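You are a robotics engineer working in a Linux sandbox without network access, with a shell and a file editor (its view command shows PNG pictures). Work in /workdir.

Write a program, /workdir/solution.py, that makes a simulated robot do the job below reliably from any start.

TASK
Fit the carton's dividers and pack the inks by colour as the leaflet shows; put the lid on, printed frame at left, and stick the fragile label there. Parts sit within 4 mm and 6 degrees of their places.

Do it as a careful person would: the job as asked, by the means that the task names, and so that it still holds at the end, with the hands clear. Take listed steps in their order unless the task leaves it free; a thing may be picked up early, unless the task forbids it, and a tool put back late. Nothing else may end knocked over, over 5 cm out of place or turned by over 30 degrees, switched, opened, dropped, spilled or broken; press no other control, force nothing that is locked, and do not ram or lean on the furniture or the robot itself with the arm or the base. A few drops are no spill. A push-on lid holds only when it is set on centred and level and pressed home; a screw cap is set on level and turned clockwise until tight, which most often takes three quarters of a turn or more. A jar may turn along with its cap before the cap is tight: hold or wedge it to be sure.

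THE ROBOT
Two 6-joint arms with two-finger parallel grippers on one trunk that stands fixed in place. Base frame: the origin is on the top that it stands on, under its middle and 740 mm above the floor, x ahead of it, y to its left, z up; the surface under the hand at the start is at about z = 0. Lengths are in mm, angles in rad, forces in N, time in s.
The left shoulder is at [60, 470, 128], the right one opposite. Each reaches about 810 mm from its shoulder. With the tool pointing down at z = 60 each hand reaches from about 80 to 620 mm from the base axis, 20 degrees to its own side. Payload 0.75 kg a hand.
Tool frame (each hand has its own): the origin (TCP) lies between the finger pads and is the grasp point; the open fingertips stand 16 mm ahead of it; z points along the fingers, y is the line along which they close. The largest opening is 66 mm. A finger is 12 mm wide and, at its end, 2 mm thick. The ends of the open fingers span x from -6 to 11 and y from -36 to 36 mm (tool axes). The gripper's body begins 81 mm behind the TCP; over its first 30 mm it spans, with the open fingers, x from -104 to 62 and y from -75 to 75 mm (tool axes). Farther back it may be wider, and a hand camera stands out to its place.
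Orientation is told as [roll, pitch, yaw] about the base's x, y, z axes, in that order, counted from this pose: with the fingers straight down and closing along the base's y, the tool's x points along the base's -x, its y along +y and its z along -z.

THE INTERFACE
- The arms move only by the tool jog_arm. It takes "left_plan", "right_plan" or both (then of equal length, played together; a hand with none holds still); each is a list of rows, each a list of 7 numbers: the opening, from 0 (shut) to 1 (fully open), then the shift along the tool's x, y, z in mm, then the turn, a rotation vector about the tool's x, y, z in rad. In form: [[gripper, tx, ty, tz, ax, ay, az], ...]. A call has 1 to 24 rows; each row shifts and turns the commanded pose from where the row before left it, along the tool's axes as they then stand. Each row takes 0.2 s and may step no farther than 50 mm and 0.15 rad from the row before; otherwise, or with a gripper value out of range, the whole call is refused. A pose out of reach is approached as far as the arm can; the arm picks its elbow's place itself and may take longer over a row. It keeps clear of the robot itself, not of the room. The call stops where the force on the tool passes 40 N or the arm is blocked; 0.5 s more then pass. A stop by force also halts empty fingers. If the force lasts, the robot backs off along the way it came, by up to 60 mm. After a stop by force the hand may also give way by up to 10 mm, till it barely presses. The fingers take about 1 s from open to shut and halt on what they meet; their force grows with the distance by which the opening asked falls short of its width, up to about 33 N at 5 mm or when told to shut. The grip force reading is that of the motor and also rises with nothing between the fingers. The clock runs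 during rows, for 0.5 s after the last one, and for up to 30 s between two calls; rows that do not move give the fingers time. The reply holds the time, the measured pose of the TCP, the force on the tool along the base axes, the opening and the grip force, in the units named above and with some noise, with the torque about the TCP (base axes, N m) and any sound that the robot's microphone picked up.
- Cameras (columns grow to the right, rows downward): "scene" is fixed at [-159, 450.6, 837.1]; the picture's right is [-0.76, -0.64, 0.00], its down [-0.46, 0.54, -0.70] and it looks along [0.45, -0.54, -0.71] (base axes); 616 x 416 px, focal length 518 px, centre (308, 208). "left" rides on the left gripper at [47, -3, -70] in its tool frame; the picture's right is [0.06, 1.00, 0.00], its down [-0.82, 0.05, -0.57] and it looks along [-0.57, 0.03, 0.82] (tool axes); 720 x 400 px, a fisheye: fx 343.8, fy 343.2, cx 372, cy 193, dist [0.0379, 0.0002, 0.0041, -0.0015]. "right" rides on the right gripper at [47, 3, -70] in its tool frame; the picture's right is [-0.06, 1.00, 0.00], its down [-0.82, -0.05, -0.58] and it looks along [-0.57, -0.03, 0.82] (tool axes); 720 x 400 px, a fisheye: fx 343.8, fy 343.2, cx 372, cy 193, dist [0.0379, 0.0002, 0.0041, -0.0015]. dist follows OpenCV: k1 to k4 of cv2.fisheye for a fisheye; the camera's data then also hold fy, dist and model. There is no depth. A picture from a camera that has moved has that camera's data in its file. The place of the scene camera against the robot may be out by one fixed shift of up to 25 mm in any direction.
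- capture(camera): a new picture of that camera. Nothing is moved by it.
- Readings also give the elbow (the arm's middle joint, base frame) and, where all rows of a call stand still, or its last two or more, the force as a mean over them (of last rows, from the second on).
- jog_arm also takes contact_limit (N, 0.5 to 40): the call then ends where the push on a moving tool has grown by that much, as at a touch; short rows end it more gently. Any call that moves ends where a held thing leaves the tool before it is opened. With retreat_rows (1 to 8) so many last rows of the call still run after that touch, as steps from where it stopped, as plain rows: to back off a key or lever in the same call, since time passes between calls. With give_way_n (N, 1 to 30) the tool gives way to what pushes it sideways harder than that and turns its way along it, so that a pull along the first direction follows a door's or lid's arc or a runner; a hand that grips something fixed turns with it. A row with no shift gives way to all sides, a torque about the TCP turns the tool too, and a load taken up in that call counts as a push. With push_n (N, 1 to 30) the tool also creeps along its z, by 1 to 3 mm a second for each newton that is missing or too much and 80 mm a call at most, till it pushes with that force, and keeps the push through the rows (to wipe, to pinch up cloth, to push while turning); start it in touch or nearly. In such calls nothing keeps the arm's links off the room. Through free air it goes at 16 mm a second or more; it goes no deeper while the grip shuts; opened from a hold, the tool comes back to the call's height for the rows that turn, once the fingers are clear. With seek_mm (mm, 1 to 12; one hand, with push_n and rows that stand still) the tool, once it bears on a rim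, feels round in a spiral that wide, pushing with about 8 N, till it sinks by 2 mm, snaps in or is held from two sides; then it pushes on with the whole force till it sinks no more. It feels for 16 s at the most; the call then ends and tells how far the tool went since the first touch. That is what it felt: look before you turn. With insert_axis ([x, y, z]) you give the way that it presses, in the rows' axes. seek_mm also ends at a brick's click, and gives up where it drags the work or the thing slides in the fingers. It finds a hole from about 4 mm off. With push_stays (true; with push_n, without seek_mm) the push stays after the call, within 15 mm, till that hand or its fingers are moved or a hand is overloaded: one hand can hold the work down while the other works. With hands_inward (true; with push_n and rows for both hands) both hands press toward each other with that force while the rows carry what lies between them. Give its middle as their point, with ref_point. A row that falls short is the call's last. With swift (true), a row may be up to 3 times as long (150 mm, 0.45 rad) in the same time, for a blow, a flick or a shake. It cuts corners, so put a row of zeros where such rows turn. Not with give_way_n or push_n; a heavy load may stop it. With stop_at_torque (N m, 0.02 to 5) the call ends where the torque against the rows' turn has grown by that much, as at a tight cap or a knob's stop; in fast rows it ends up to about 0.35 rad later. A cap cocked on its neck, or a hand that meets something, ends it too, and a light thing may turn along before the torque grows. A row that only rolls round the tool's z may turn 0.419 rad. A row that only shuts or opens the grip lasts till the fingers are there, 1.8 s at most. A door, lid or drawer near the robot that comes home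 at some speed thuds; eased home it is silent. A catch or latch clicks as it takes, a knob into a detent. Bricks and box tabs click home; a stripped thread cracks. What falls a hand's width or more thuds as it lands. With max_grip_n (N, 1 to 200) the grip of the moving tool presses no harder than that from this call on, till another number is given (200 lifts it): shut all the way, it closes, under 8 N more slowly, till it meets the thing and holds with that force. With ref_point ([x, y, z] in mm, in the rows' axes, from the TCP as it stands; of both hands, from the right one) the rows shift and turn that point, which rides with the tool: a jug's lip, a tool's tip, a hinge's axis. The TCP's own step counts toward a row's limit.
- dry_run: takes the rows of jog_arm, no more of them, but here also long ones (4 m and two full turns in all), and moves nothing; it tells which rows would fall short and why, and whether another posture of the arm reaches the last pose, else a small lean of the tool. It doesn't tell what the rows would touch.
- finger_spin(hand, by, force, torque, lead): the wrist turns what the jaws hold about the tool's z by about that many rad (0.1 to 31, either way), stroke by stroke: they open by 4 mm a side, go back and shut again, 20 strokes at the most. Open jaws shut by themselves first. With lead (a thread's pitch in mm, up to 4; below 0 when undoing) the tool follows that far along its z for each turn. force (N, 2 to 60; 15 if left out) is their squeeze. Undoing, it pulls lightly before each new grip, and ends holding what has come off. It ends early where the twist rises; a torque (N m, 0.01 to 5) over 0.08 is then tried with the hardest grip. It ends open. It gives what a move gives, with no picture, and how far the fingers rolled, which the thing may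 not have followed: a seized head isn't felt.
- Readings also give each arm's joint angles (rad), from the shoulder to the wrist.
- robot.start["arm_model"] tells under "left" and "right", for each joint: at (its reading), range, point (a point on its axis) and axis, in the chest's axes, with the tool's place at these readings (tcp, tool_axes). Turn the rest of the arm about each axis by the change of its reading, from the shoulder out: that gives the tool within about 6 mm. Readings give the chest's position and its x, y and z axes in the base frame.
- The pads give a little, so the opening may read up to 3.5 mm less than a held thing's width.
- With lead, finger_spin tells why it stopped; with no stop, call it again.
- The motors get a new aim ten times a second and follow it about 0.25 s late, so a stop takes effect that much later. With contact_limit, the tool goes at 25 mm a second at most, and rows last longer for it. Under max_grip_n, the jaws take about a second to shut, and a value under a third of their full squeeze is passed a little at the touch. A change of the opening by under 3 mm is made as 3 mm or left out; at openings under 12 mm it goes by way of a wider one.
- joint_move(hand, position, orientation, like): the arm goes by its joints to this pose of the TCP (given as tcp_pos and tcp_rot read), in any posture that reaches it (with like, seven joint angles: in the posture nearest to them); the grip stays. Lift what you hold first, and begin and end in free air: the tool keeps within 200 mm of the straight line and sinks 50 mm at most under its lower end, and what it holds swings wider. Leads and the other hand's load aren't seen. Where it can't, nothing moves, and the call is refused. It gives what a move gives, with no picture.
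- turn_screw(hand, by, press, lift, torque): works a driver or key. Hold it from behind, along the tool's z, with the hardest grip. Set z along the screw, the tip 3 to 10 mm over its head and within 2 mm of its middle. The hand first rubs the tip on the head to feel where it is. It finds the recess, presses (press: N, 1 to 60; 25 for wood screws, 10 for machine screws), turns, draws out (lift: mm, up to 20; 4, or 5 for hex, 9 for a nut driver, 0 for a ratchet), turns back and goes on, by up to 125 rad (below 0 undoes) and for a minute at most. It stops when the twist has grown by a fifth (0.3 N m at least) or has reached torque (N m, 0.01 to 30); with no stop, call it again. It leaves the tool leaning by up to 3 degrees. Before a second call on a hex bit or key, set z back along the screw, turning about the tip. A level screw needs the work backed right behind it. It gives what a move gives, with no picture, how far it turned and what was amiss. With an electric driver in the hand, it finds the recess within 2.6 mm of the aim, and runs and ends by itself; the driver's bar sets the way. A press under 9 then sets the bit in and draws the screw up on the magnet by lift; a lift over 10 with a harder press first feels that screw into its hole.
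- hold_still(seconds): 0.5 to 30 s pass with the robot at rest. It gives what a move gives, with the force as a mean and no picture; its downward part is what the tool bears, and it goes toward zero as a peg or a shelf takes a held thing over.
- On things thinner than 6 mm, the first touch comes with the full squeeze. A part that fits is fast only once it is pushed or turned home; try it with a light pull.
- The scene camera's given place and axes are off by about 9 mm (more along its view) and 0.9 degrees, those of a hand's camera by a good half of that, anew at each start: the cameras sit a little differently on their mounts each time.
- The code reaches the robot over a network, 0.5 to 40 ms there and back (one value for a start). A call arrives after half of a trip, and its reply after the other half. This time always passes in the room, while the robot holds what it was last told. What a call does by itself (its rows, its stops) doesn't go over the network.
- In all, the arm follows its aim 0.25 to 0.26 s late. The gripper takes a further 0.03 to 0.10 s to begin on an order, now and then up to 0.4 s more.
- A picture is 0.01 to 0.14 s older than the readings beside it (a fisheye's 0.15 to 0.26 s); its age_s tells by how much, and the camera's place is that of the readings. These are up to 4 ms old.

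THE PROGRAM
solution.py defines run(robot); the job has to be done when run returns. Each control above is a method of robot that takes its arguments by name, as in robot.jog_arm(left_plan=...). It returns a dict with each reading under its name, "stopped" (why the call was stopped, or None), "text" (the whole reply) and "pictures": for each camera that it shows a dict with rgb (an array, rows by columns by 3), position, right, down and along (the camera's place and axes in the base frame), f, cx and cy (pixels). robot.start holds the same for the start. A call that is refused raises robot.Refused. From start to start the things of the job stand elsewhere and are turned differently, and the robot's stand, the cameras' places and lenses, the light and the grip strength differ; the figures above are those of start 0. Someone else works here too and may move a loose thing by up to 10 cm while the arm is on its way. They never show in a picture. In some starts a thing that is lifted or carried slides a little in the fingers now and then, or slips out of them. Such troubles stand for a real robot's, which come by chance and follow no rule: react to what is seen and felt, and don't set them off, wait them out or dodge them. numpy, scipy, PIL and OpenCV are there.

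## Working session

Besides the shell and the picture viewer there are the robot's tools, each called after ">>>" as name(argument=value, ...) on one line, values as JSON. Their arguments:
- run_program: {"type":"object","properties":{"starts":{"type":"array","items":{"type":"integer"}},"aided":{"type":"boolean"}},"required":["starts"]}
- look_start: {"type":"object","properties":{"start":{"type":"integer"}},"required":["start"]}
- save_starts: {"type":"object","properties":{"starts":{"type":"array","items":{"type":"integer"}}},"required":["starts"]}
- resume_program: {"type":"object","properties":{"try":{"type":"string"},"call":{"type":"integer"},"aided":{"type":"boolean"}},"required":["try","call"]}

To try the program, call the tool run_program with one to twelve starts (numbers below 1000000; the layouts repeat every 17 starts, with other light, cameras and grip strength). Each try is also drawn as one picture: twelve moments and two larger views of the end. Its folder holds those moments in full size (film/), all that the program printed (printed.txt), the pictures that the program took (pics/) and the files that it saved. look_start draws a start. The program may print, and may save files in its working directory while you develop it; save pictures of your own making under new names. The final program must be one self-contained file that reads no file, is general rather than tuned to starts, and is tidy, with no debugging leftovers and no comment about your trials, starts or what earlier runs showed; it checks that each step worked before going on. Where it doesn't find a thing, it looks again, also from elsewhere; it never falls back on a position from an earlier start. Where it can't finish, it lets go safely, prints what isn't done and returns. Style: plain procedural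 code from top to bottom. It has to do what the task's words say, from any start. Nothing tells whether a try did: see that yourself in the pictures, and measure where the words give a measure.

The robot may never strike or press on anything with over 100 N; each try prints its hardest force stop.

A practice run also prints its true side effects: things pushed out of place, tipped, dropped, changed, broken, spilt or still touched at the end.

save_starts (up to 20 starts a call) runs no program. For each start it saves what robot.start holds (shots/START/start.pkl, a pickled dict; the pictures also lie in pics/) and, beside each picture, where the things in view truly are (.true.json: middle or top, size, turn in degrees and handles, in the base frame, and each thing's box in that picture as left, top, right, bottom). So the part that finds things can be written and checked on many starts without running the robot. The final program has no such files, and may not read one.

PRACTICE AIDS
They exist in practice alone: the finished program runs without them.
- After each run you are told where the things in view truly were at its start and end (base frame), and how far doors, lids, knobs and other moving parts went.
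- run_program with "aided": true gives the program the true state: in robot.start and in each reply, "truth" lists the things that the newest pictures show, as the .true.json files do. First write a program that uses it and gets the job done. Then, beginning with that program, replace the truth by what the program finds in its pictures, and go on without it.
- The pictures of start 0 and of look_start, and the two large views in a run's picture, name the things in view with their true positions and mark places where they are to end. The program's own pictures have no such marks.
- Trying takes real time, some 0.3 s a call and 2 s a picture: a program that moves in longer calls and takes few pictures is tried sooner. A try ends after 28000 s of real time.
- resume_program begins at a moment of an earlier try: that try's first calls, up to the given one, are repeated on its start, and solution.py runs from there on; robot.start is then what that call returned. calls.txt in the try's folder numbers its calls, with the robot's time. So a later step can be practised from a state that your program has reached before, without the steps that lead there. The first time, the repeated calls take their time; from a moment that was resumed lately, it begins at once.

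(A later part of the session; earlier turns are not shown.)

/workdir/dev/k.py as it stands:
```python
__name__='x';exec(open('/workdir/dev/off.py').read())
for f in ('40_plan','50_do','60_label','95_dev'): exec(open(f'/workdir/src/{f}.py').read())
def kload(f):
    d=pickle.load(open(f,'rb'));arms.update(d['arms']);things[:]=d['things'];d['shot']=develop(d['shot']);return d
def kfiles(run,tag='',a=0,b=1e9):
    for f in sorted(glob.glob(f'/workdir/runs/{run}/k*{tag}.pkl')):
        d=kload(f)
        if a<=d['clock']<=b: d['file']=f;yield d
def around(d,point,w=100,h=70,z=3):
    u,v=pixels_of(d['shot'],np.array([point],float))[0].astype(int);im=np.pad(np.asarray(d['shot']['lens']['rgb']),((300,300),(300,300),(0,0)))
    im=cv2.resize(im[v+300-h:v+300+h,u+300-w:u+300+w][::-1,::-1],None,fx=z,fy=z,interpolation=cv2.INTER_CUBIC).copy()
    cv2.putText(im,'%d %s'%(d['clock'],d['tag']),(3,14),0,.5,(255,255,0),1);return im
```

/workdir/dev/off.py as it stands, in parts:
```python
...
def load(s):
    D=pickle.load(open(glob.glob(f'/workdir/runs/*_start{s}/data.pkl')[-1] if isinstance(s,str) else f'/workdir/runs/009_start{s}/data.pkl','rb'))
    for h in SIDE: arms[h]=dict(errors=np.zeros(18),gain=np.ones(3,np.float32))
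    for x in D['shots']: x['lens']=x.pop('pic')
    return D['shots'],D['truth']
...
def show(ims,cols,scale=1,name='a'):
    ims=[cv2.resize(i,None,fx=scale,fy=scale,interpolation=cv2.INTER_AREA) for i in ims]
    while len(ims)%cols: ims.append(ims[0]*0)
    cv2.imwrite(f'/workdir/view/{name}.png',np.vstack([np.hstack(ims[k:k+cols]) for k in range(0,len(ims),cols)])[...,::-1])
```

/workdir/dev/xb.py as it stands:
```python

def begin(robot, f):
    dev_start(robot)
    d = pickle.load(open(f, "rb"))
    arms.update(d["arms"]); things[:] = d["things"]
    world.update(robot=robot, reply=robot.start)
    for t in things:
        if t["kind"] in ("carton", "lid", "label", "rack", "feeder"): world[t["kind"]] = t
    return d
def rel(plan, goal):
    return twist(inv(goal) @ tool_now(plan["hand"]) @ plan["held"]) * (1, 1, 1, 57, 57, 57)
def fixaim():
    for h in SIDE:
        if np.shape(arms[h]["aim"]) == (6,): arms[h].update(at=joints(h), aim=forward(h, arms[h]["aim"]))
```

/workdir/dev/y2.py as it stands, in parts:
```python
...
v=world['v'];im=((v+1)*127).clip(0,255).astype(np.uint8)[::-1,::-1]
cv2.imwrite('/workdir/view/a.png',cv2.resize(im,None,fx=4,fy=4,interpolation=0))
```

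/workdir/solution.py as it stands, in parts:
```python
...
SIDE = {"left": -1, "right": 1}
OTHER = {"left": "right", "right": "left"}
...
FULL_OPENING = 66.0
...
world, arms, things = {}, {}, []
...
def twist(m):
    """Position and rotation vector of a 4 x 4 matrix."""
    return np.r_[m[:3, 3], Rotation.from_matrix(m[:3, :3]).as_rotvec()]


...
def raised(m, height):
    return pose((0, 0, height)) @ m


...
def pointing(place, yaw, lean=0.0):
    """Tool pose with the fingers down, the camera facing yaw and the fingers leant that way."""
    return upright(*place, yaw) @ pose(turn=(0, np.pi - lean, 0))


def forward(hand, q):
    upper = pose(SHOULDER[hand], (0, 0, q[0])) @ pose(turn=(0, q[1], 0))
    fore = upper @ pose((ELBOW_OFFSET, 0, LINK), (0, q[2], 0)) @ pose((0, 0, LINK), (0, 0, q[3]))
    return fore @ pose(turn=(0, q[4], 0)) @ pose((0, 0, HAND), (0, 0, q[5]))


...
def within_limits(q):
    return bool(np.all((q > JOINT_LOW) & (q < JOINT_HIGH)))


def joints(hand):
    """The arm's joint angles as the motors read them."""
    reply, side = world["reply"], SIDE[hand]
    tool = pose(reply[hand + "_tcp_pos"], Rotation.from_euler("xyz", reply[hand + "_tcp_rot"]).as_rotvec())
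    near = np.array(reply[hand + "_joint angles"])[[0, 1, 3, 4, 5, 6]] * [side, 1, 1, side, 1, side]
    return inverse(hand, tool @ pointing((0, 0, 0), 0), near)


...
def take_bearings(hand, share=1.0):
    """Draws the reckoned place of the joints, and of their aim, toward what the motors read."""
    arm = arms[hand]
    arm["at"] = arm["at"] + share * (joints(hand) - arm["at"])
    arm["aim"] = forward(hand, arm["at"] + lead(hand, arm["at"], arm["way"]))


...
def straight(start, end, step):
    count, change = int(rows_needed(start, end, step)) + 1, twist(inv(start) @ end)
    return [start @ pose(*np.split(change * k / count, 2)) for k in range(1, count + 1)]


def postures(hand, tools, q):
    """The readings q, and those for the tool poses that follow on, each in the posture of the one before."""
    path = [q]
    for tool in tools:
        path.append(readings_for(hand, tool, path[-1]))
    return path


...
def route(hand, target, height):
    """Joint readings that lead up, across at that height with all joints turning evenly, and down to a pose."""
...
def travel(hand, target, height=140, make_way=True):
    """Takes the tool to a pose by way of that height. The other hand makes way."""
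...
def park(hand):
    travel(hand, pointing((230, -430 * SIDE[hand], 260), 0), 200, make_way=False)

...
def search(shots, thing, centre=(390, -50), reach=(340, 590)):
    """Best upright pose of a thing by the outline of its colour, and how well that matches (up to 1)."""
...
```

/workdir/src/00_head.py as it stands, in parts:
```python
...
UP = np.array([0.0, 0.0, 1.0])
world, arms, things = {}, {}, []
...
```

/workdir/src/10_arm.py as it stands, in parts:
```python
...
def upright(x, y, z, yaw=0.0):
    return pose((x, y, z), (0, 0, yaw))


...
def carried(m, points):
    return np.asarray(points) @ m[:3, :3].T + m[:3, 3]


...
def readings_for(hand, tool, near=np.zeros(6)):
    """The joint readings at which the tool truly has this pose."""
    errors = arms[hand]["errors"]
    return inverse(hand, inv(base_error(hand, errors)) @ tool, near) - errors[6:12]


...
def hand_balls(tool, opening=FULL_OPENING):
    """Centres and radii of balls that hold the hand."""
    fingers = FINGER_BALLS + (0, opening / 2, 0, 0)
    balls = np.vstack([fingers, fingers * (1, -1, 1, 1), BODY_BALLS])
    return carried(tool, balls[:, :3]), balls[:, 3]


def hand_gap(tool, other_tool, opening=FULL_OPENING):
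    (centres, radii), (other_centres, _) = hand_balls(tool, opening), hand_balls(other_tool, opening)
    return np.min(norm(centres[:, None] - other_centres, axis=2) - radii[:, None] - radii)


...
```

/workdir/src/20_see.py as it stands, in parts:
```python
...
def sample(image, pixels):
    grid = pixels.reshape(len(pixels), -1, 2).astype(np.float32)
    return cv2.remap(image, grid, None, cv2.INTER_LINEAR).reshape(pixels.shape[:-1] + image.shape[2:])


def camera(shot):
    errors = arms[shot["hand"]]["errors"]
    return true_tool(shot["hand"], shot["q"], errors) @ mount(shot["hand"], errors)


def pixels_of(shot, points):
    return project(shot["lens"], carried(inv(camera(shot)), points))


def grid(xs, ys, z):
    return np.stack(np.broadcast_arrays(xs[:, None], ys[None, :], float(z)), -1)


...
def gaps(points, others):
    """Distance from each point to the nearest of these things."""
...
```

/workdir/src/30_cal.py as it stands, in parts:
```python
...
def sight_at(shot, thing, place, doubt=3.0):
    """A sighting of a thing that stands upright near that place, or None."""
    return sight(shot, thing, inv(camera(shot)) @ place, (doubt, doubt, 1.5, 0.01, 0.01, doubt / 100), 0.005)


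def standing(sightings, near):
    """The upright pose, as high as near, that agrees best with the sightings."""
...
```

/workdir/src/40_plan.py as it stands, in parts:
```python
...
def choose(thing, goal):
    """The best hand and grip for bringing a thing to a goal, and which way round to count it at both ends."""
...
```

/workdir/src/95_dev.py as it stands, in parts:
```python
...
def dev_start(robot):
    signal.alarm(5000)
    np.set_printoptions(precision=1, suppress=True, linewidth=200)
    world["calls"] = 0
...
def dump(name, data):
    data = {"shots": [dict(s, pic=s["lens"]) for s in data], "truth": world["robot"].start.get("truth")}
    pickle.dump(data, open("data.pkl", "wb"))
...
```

>>> resume_program(try="024_start30", call=338)

```text
start 30: the program ran to its end; ended at 520 s after 2 calls; force stops 0; side effects: none; picture: runs/026_start30/film.png
truly, at the start (base frame, mm): shallow carton middle [343.0, -127.0, 31.0], turned 92.0 degrees; long divider middle [372.0, 135.0, 29.0], turned -90.0 degrees; short divider middle [334.0, 135.0, 29.0], turned -90.0 degrees; short divider middle [296.0, 135.0, 29.0], turned -90.0 degrees; short divider middle [258.0, 135.0, 29.0], turned -90.0 degrees; red ink bottle middle [258.0, -385.0, 39.0], turned 129.0 degrees; yellow ink bottle middle [174.0, -323.0, 39.0], turned 137.0 degrees; green ink bottle middle [102.0, -345.0, 39.0], turned 96.0 degrees; blue ink bottle middle [362.0, -389.0, 39.0], turned -156.0 degrees; green ink bottle middle [251.0, -552.0, 39.0], turned -77.0 degrees; blue ink bottle middle [481.0, -381.0, 39.0], turned -168.0 degrees; red ink bottle middle [450.0, -120.0, 39.0], turned 35.0 degrees; yellow ink bottle middle [157.0, -96.0, 39.0], turned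 80.0 degrees; carton lid middle [569.0, 191.0, 38.0], turned -165.0 degrees; fragile label middle [443.0, -251.0, 75.0], turned -87.0 degrees; foam corner middle [415.0, 463.0, 15.0], turned -90.0 degrees
truly, at the end (base frame, mm): shallow carton middle [280.0, -36.0, 30.0], turned -89.0 degrees; long divider middle [280.0, -36.0, 30.0], turned -89.0 degrees; short divider middle [280.0, -82.0, 30.0], turned 1.0 degrees; short divider middle [280.0, -36.0, 30.0], turned 2.0 degrees; short divider middle [278.0, 8.0, 30.0], turned 1.0 degrees; red ink bottle middle [258.0, -385.0, 39.0], turned 129.0 degrees; yellow ink bottle middle [304.0, -104.0, 46.0], turned 108.0 degrees; green ink bottle middle [102.0, -345.0, 39.0], turned 96.0 degrees; blue ink bottle middle [258.0, -105.0, 46.0], turned -157.0 degrees; red ink bottle middle [300.0, -57.0, 46.0], turned 45.0 degrees; yellow ink bottle middle [157.0, -96.0, 39.0], turned 80.0 degrees; carton lid middle [569.0, 191.0, 38.0], turned -165.0 degrees; fragile label middle [443.0, -251.0, 75.0], turned -87.0 degrees; desk clock middle [295.0, 372.0, 38.0], turned -180.0 degrees; drying capsule middle [415.0, 375.0, 12.0], turned -90.0 degrees; foam corner middle [285.0, 463.0, 15.0], turned -90.0 degrees
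```

```bash
cd /workdir && cat runs/026_start30/log.txt | cut -c1-700; cat > dev/y7.py <<'E'
exec(open('/workdir/dev/k.py').read())
d=kload('/workdir/runs/024_start30/k054_hover.pkl');t=d['thing'];c=[x for x in things if x['kind']=='carton'][0]
p=choose(t,c['pose']@upright(22.5,-22.5,3));T=t['pose']@p['turn from']@p['grip'];print(p['mark'],T[:3,3],T[:3,0],T[:3,2],readings_for('right',T))
C,r=hand_balls(T,47);print(np.c_[C,r,gaps(C,things[:1])-r][-7:])
E
python3 dev/y7.py
```

```text
  519 left [-1.31 -0.19  2.03  0.22  0.87 -0.42] [186.57 110.22 177.41]
  519 right [ 1.05 -0.58  2.52  0.07  1.36 -2.53] [ 110.63 -343.7   109.  ]
  519 DRY 0.13881897926330566 {'stopped': None, 'pictures': {}} right hand would fall short: row 4, 5, 6 (row 4: the arm would meet the robot's body; short by 5.0 mm and 0.0 rad; no clear posture reaches the last pose from here)
  519 JOG 7 None right hand out of reach, approached as far as the arm can: row 4 (row 4: the arm would meet the robot's body; short by 5.0 mm and 0.017 rad) | right joints allow a turn about the tool's z of: [0.0, -0.524]
  520 left [-1.31 -0.19  2.03  0.22  0.87 -0.42] [186.57 110.22 177.41]
  520 right [ 1.06 -0.56  2.57  0.08  1.29 -2.53] [ 107.24 -345.03   92.39]
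20.129158315819183 [ 103.23 -345.36   76.34] [ 0.92  0.33 -0.2 ] [-0.19 -0.07 -0.98] [ 1.08 -0.54  2.62  0.09  1.22 -2.52]
[[ 139.93 -390.55  170.42   24.     18.7 ]
 [ 102.38 -287.15  170.42   24.     93.69]
 [ 121.9  -338.58  174.34   36.     39.39]
 [ 169.58 -321.26  147.74   30.     84.74]
 [  47.3  -365.67  195.54   28.     15.4 ]
 [ 131.24 -335.19  223.35   45.     53.23]
 [ 140.57 -331.8   272.35   45.     91.28]]
```

View /workdir/runs/026_start30/film.png

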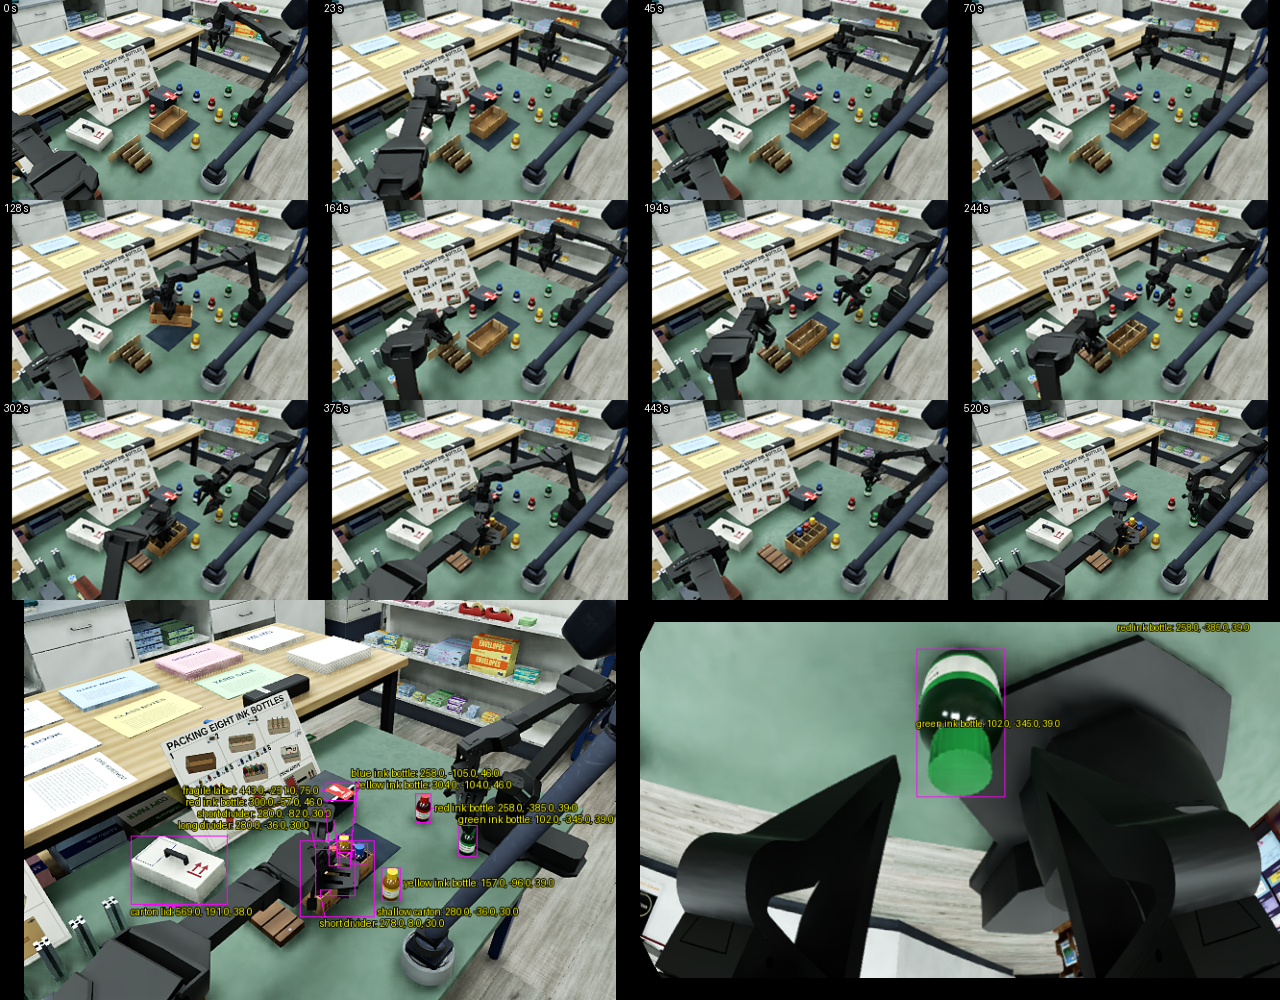

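```bash
cd /workdir; cat > dev/x10.py <<'E'

def run(robot):
    import re
    dev_start(robot)
    world.update(robot=robot, reply=robot.start)
    for hand in SIDE:
        arms[hand] = {"errors": np.zeros(18), "gain": np.float32(1), "opening": FULL_OPENING, "holds": None, "at": np.zeros(6), "way": np.zeros(6)}
        take_bearings(hand)
    for hand in SIDE: park(hand)
    rng = np.random.default_rng(1); out = []
    def ask(hand, target, tag):
        q = readings_for(hand, target)
        if not within_limits(q) or abs(q[4]) < .3: return
        path = route(hand, target, target[2, 3] + 60)
        fine = postures(hand, straight(raised(target, 60), target, 5)[::-1], q)[::-1]
        a = path[:-3]; path = a[::len(a) // 9 + 1] + fine
        marks = [forward(hand, joints(hand))] + [forward(hand, x) for x in path]
        t = robot.dry_run(**{hand + "_plan": [[47 / 66, *twist(inv(a) @ b).tolist()] for a, b in zip(marks, marks[1:])]})["text"]
        m = re.search(r"\(row (\d+): ([^;]*);", t)
        out.append((tag, hand, path, m and int(m[1]), m and m[2], joints(OTHER[hand])))
    for k in range(420):
        a, r = rng.uniform(-.6, 1.7), rng.uniform(100, 200)
        ask("right", pointing((60 + r * np.cos(a), -470 + r * np.sin(a), rng.choice([40, 76, 76, 150])), rng.uniform(-3.14, 3.14), rng.choice([0, .2, .4, .6])), "base")
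    for k in range(420):
        a, r = rng.uniform(-1.6, 1.4), rng.uniform(70, 190)
        ask("right", pointing((r * np.cos(a), r * np.sin(a), rng.choice([76, 76, 170, 220])), rng.uniform(-3.14, 3.14), rng.choice([0, .2, .4, .6])), "mast")
    for yaw, lean, p in ((0, 0, (217, -5, 150)), (-1.57, .3, (280, 0, 150)), (-2.6, 0, (300, -60, 170))):
        travel("left", pointing(p, yaw, lean), 200)
        for k in range(170):
            a, r = rng.uniform(-3.3, .2), rng.uniform(60, 200)
            ask("right", pointing((p[0] + r * np.cos(a), p[1] + r * np.sin(a), rng.uniform(100, 200)), a + np.pi + rng.uniform(-.8, .8), rng.choice([.2, .35, .5])), "other")
    pickle.dump(out, open("map.pkl", "wb"))
E
cat src/[0-8]*.py src/95_dev.py dev/xb.py dev/x10.py > solution.py
```

```text
(no output)
```

>>> resume_program(try="024_start30", call=1)

```text
start 30: the program ran to its end; ended at 69 s after 1129 calls; force stops 0; side effects: none; picture: runs/027_start30/film.png
truly, at the start (base frame, mm): shallow carton middle [343.0, -127.0, 31.0], turned 92.0 degrees; long divider middle [372.0, 135.0, 29.0], turned -90.0 degrees; short divider middle [334.0, 135.0, 29.0], turned -90.0 degrees; short divider middle [296.0, 135.0, 29.0], turned -90.0 degrees; short divider middle [258.0, 135.0, 29.0], turned -90.0 degrees; red ink bottle middle [258.0, -385.0, 39.0], turned 129.0 degrees; yellow ink bottle middle [174.0, -323.0, 39.0], turned 137.0 degrees; green ink bottle middle [102.0, -345.0, 39.0], turned 96.0 degrees; blue ink bottle middle [362.0, -389.0, 39.0], turned -156.0 degrees; green ink bottle middle [251.0, -552.0, 39.0], turned -77.0 degrees; blue ink bottle middle [481.0, -381.0, 39.0], turned -168.0 degrees; red ink bottle middle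 [450.0, -120.0, 39.0], turned 35.0 degrees; yellow ink bottle middle [157.0, -96.0, 39.0], turned 80.0 degrees; carton lid middle [569.0, 191.0, 38.0], turned -165.0 degrees; fragile label middle [443.0, -251.0, 75.0], turned -87.0 degrees; foam corner middle [415.0, 463.0, 15.0], turned -90.0 degrees
truly, at the end (base frame, mm): shallow carton middle [343.0, -127.0, 31.0], turned 92.0 degrees; long divider middle [372.0, 135.0, 29.0], turned -90.0 degrees; short divider middle [334.0, 135.0, 29.0], turned -90.0 degrees; short divider middle [296.0, 135.0, 29.0], turned -90.0 degrees; short divider middle [258.0, 135.0, 29.0], turned -90.0 degrees; red ink bottle middle [258.0, -385.0, 39.0], turned 129.0 degrees; yellow ink bottle middle [174.0, -323.0, 39.0], turned 137.0 degrees; green ink bottle middle [102.0, -345.0, 39.0], turned 96.0 degrees; blue ink bottle middle [362.0, -389.0, 39.0], turned -156.0 degrees; green ink bottle middle [251.0, -552.0, 39.0], turned -77.0 degrees; blue ink bottle middle [481.0, -381.0, 39.0], turned -168.0 degrees; red ink bottle middle [450.0, -120.0, 39.0], turned 35.0 degrees; yellow ink bottle middle [157.0, -96.0, 39.0], turned 80.0 degrees; carton lid middle [569.0, 191.0, 38.0], turned -165.0 degrees; label feeder middle [489.0, -249.0, 38.0], turned -87.0 degrees; leaflet middle [669.0, -120.0, 133.0], turned -90.0 degrees
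```

```bash
cd /workdir && cat > dev/y8.py <<'E'
exec(open('/workdir/dev/k.py').read())
import collections, matplotlib; matplotlib.use('Agg'); import matplotlib.pyplot as plt
M=pickle.load(open('/workdir/runs/027_start30/map.pkl','rb'))
print(collections.Counter((m[0],m[4]) for m in M))
trunk=[dict(kind='trunk',pose=np.eye(4))]
fig,ax=plt.subplots(2,3,figsize=(15,8))
for j,tag in enumerate(('base','mast','other')):
    F,B=[],[]
    for t,h,path,row,why,qo in M:
        if t!=tag: continue
        def g(q):
            T=forward(h,q)
            if tag=='other': return hand_gap(T,forward('left',qo)),T[2,3],0
            C,r=hand_balls(T,47);x=gaps(C,trunk)-r;k=x.argmin();return x[k],C[k,2],k
        if row is None: F.append(min(g(q) for q in path))
        elif 'meet' in why and row>len(path)-13:
            B.append(g(path[row-1]))
    F,B=np.array(F),np.array(B)
    ax[0,j].plot(F[:,0],F[:,1],'g.',B[:,0],B[:,1],'rx');ax[0,j].set_title(tag);ax[0,j].grid()
    ax[1,j].plot(F[:,0],F[:,2]+.15,'g.',B[:,0],B[:,2]-.15,'rx');ax[1,j].grid()
plt.tight_layout();plt.savefig('/workdir/view/a.png',dpi=80)
E
python3 dev/y8.py
```

```text
Traceback (most recent call last):
  File "/workdir/dev/y8.py", line 2, in <module>
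    import collections, matplotlib; matplotlib.use('Agg'); import matplotlib.pyplot as plt
    ^^^^^^^^^^^^^^^^^^^^^^^^^^^^^^
ModuleNotFoundError: No module named 'matplotlib'
```

View /workdir/view/a.png

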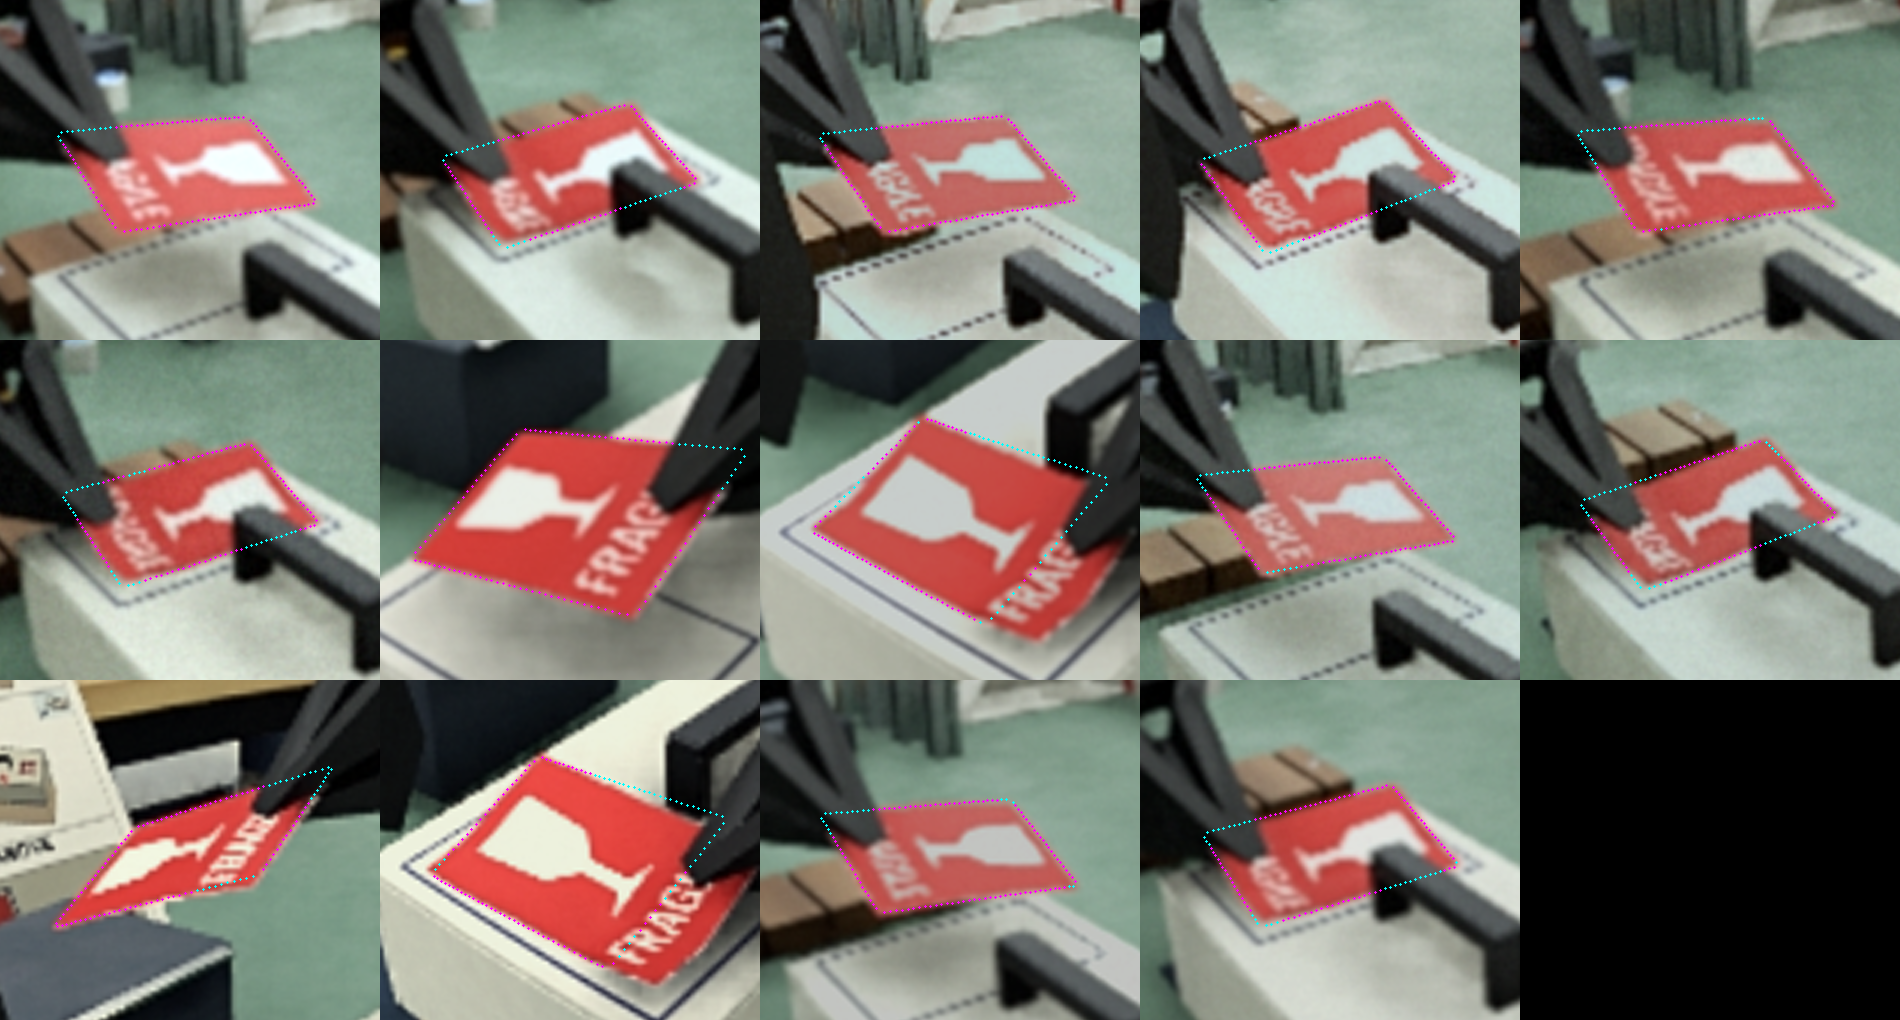

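```bash
cd /workdir && cat > dev/y8.py <<'E'
exec(open('/workdir/dev/k.py').read())
import collections
M=pickle.load(open('/workdir/runs/027_start30/map.pkl','rb'))
print(collections.Counter((m[0],m[4]) for m in M))
trunk=[dict(kind='trunk',pose=np.eye(4))]
bins=np.arange(-40,61,10)
for j,tag in enumerate(('base','mast','other')):
    F,B=[],[]
    for t,h,path,row,why,qo in M:
        if t!=tag: continue
        def g(q):
            T=forward(h,q)
            if tag=='other': return hand_gap(T,forward('left',qo)),T[2,3],0
            C,r=hand_balls(T,47);x=gaps(C,trunk)-r;k=x.argmin();return x[k],C[k,2],k
        if row is None: F.append(min(g(q) for q in path))
        elif 'meet' in why and row>len(path)-13:
            B.append(g(path[row-1]))
    F,B=np.array(F),np.array(B)
    print(tag,bins,'\n free',np.histogram(F[:,0].clip(-39,59),bins)[0],'\n hit ',np.histogram(B[:,0].clip(-39,59),bins)[0])
    print(' worst hits',B[np.argsort(-B[:,0])[:14]].round().astype(int).tolist())
    print(' closest free',F[np.argsort(F[:,0])[:10]].round().astype(int).tolist())
E
python3 dev/y8.py
```

```text
Counter({('other', None): 315, ('mast', None): 275, ('base', None): 230, ('base', "the arm would meet the robot's body"): 135, ('other', 'the arm would meet the other arm'): 108, ('mast', "the arm would meet the robot's body"): 16, ('mast', 'the arm is stretched'): 15, ('other', 'joint 5 at its end (1 is at the shoulder)'): 13, ('mast', 'joint 5 at its end (1 is at the shoulder)'): 9, ('other', 'the arm is stretched'): 6, ('other', "the arm would meet the robot's body"): 1})
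base [-40 -30 -20 -10   0  10  20  30  40  50  60] 
 free [ 0  7 11 15 23 18 38 40 22 56] 
 hit  [ 0 33 23 11 13  9  7  8  1  0]
 worst hits [[43, 132, 4], [38, 159, 16], [38, 140, 4], [37, 139, 10], [35, 124, 10], [34, 138, 4], [33, 134, 10], [32, 142, 4], [31, 150, 12], [30, 142, 15], [28, 155, 12], [28, 141, 13], [27, 139, 4], [25, 215, 16]]
 closest free [[-30, 147, 15], [-30, 114, 15], [-28, 137, 15], [-28, 151, 15], [-28, 147, 15], [-27, 150, 15], [-26, 124, 15], [-19, 157, 15], [-17, 132, 15], [-16, 147, 15]]
mast [-40 -30 -20 -10   0  10  20  30  40  50  60] 
 free [17 40 26 30 22 30 24 23 14 49] 
 hit  [4 8 0 0 0 0 0 0 0 0]
 worst hits [[-24, 189, 13], [-26, 173, 11], [-26, 144, 11], [-26, 245, 5], [-26, 145, 11], [-26, 180, 11], [-28, 181, 16], [-28, 181, 16], [-45, 277, 18], [-45, 264, 17], [-45, 219, 17], [-45, 283, 18]]
 closest free [[-45, 241, 18], [-45, 344, 17], [-45, 344, 17], [-45, 294, 17], [-45, 366, 18], [-45, 335, 18], [-45, 260, 18], [-45, 344, 17], [-42, 246, 18], [-42, 365, 18]]
other [-40 -30 -20 -10   0  10  20  30  40  50  60] 
 free [14 14 32 43 44 31 36 24 22 55] 
 hit  [6 8 9 5 0 0 0 0 0 0]
 worst hits [[-7, 202, 0], [-8, 200, 0], [-8, 151, 0], [-9, 182, 0], [-9, 206, 0], [-11, 195, 0], [-13, 194, 0], [-13, 219, 0], [-13, 191, 0], [-14, 193, 0], [-14, 169, 0], [-14, 201, 0], [-19, 152, 0], [-19, 175, 0]]
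 closest free [[-45, 151, 0], [-44, 133, 0], [-40, 146, 0], [-40, 134, 0], [-40, 138, 0], [-39, 143, 0], [-36, 148, 0], [-36, 148, 0], [-36, 148, 0], [-33, 134, 0]]
```

```bash
cd /workdir && cat > dev/y9.py <<'E'
exec(open('/workdir/dev/k.py').read())
from scipy.optimize import differential_evolution
M=pickle.load(open('/workdir/runs/027_start30/map.pkl','rb'))
F,B=[],[]
for t,h,path,row,why,qo in M:
    if t!='base': continue
    if row is None: F+=[path[-1]]
    elif row>len(path)-12: B.append(path[row-1]);F.append(path[row-2])
TF,TB=(np.array([forward('right',q) for q in X]) for X in (F,B))
for T in TB[np.argsort(-np.hypot(*(TB[:,:2,3]-(60,-470)).T))][:10]: print((T[:3,3]-(60,-470,0)).round(),T[:3,2],T[:3,1])
def pts(T): 
    X=[hand_balls(t,47) for t in T];return np.array([x[0] for x in X]),X[0][1]
(CF,r),(CB,_)=pts(TF),pts(TB)
def gap(C,p):
    x,y,l,w,ro,H=p
    a=norm(np.maximum(np.abs(C[...,:2]-(x,y))-(l/2,w/2),0),axis=-1)-ro
    return np.delete(np.hypot(np.maximum(a,0),np.maximum(C[...,2]-H,0))-r,[15],-1).min(-1)
def cost(p): return np.maximum(gap(CB,p),0).sum()*4+np.maximum(-gap(CF,p),0).sum()
s=differential_evolution(cost,[(0,120),(-520,-420),(0,250),(0,250),(0,120),(50,260)],seed=0,maxiter=60,tol=1e-3)
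print(s.x,s.fun,np.sort(gap(CB,s.x))[-8:],np.sort(gap(CF,s.x))[:8])
E
python3 dev/y9.py
```

```text
[156.  64.  45.] [-0.  0. -1.] [0.66 0.75 0.  ]
[151. -70.  54.] [ 0. -0. -1.] [-0.49  0.87 -0.  ]
[117. 116.  40.] [-0.2   0.02 -0.98] [-0.13 -0.99  0.  ]
[158. -42.  58.] [ 0. -0. -1.] [0.86 0.51 0.  ]
[113. 110.  76.] [-0.42  0.37 -0.83] [-0.66 -0.75  0.  ]
[ 78. 137.  76.] [ 0.56  0.01 -0.83] [-0.01  1.    0.  ]
[154. -22.  81.] [ 0.32  0.46 -0.83] [-0.82  0.57 -0.  ]
[149. -41.  90.] [ 0.07  0.38 -0.92] [-0.98  0.19 -0.  ]
[132. -74.  96.] [ 0.31  0.24 -0.92] [-0.62  0.79 -0.  ]
[126. -84.  96.] [-0.02  0.39 -0.92] [-1.   -0.05 -0.  ]
[  46.84 -480.65   56.     36.6    96.04   97.63] 1027.9226467645763 [ 3.49  4.17  4.21  5.13  7.24 37.59 56.05 60.67] [-11.63 -10.88  -8.06  -6.71  -6.15  -6.15  -6.03  -5.88]
```

```bash
cd /workdir && cat > dev/y10.py <<'E'
exec(open('/workdir/dev/k.py').read())
ims=[]
for d in kfiles('024_start19','look',526):
    ims.append(around(d,(523,-386,19),120,90,2));print(d['file'],camera(d['shot'])[:3,3])
for d in kfiles('018_start30','look',520):
    ims.append(around(d,d['thing']['pose'][:3,3]+UP*50,120,90,2))
show(ims[:8],4)
E
python3 dev/y10.py; grep "T blue" runs/024_start19/log.txt;  grep -A16 SLIPPED runs/024_start28/log.txt | grep -v " T " | cut -c1-150; grep -c "^.....  *take" runs/024_start{19,28,32}/log.txt; for s in 19 28 32; do sed '/SLIPPED/q' runs/024_start$s/log.txt | grep -c " take "; done
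```

```text
/workdir/runs/024_start19/k052_look.pkl [ 415.89 -414.1   203.97]
/workdir/runs/024_start19/k053_look.pkl [ 351.09 -406.79  317.08]
/workdir/runs/024_start19/k054_look.pkl [ 492.18 -557.89  312.97]
/workdir/runs/024_start19/k055_look.pkl [ 450.9  -258.16  352.19]
/workdir/runs/024_start19/k056_look.pkl [ 458.65 -574.48  349.25]
  525 T blue ink bottle [523.0, -386.0, 19.0] -20.0 90
  525 T blue ink bottle [301.0, -14.0, 46.0] 122.0 0
  557 T blue ink bottle [523.0, -386.0, 19.0] -20.0 90
  557 T blue ink bottle [301.0, -14.0, 46.0] 122.0 0
  518 SLIPPED green ink [ 497.9 -246.4  100.3] [ 504.5 -262.5    0. ]
  522       refresh green ink 0.90 0.90 moved 19.6
runs/024_start19/log.txt:11
runs/024_start28/log.txt:17
runs/024_start32/log.txt:16
11
11
10
```

View /workdir/view/a.png

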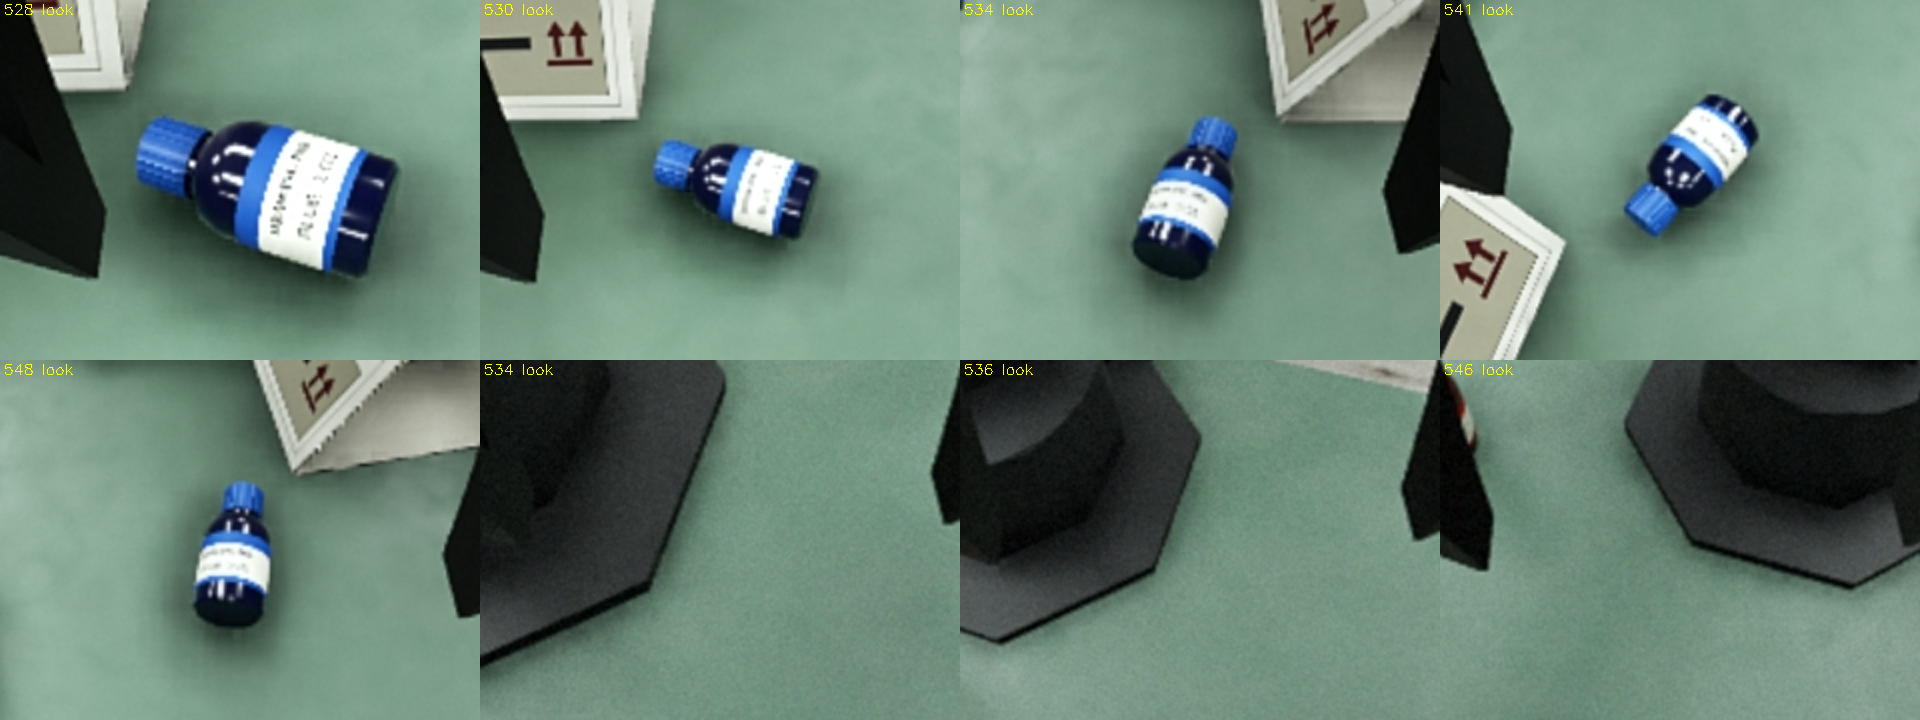

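```bash
cd /workdir && cat > dev/y10.py <<'E'
exec(open('/workdir/dev/k.py').read())
ims=[]
seen=set()
for r in ('024_start19','024_start28','024_start32'):
  seen=set()
  for d in kfiles(r,'look',300):
    t=d['thing']
    if t['kind']=='bottle' and t['colour'] not in seen:
        seen.add(t['colour']);s=d['shot'];g=sight_at(s,t,t['pose']);P=standing([g],t['pose']);e=inv(P)@camera(s);a=np.arctan2(e[1,3],e[0,3])
        A,Z=np.meshgrid(a+np.linspace(-1.2,1.2,120),np.arange(60,-3,-.2));X=carried(P,np.stack([19*np.cos(A),19*np.sin(A),Z],-1))
        im=sample(s['image'],pixels_of(s,X)).clip(0,255).astype(np.uint8).copy()
        for z in range(0,60,10): cv2.line(im,(0,(60-z)*5),(12,(60-z)*5),(255,0,255));cv2.putText(im,str(z),(14,(60-z)*5+3),0,.35,(255,0,255))
        ims.append(im)
show(ims,12,1.3)
E
python3 dev/y10.py
```

```text
(no output)
```

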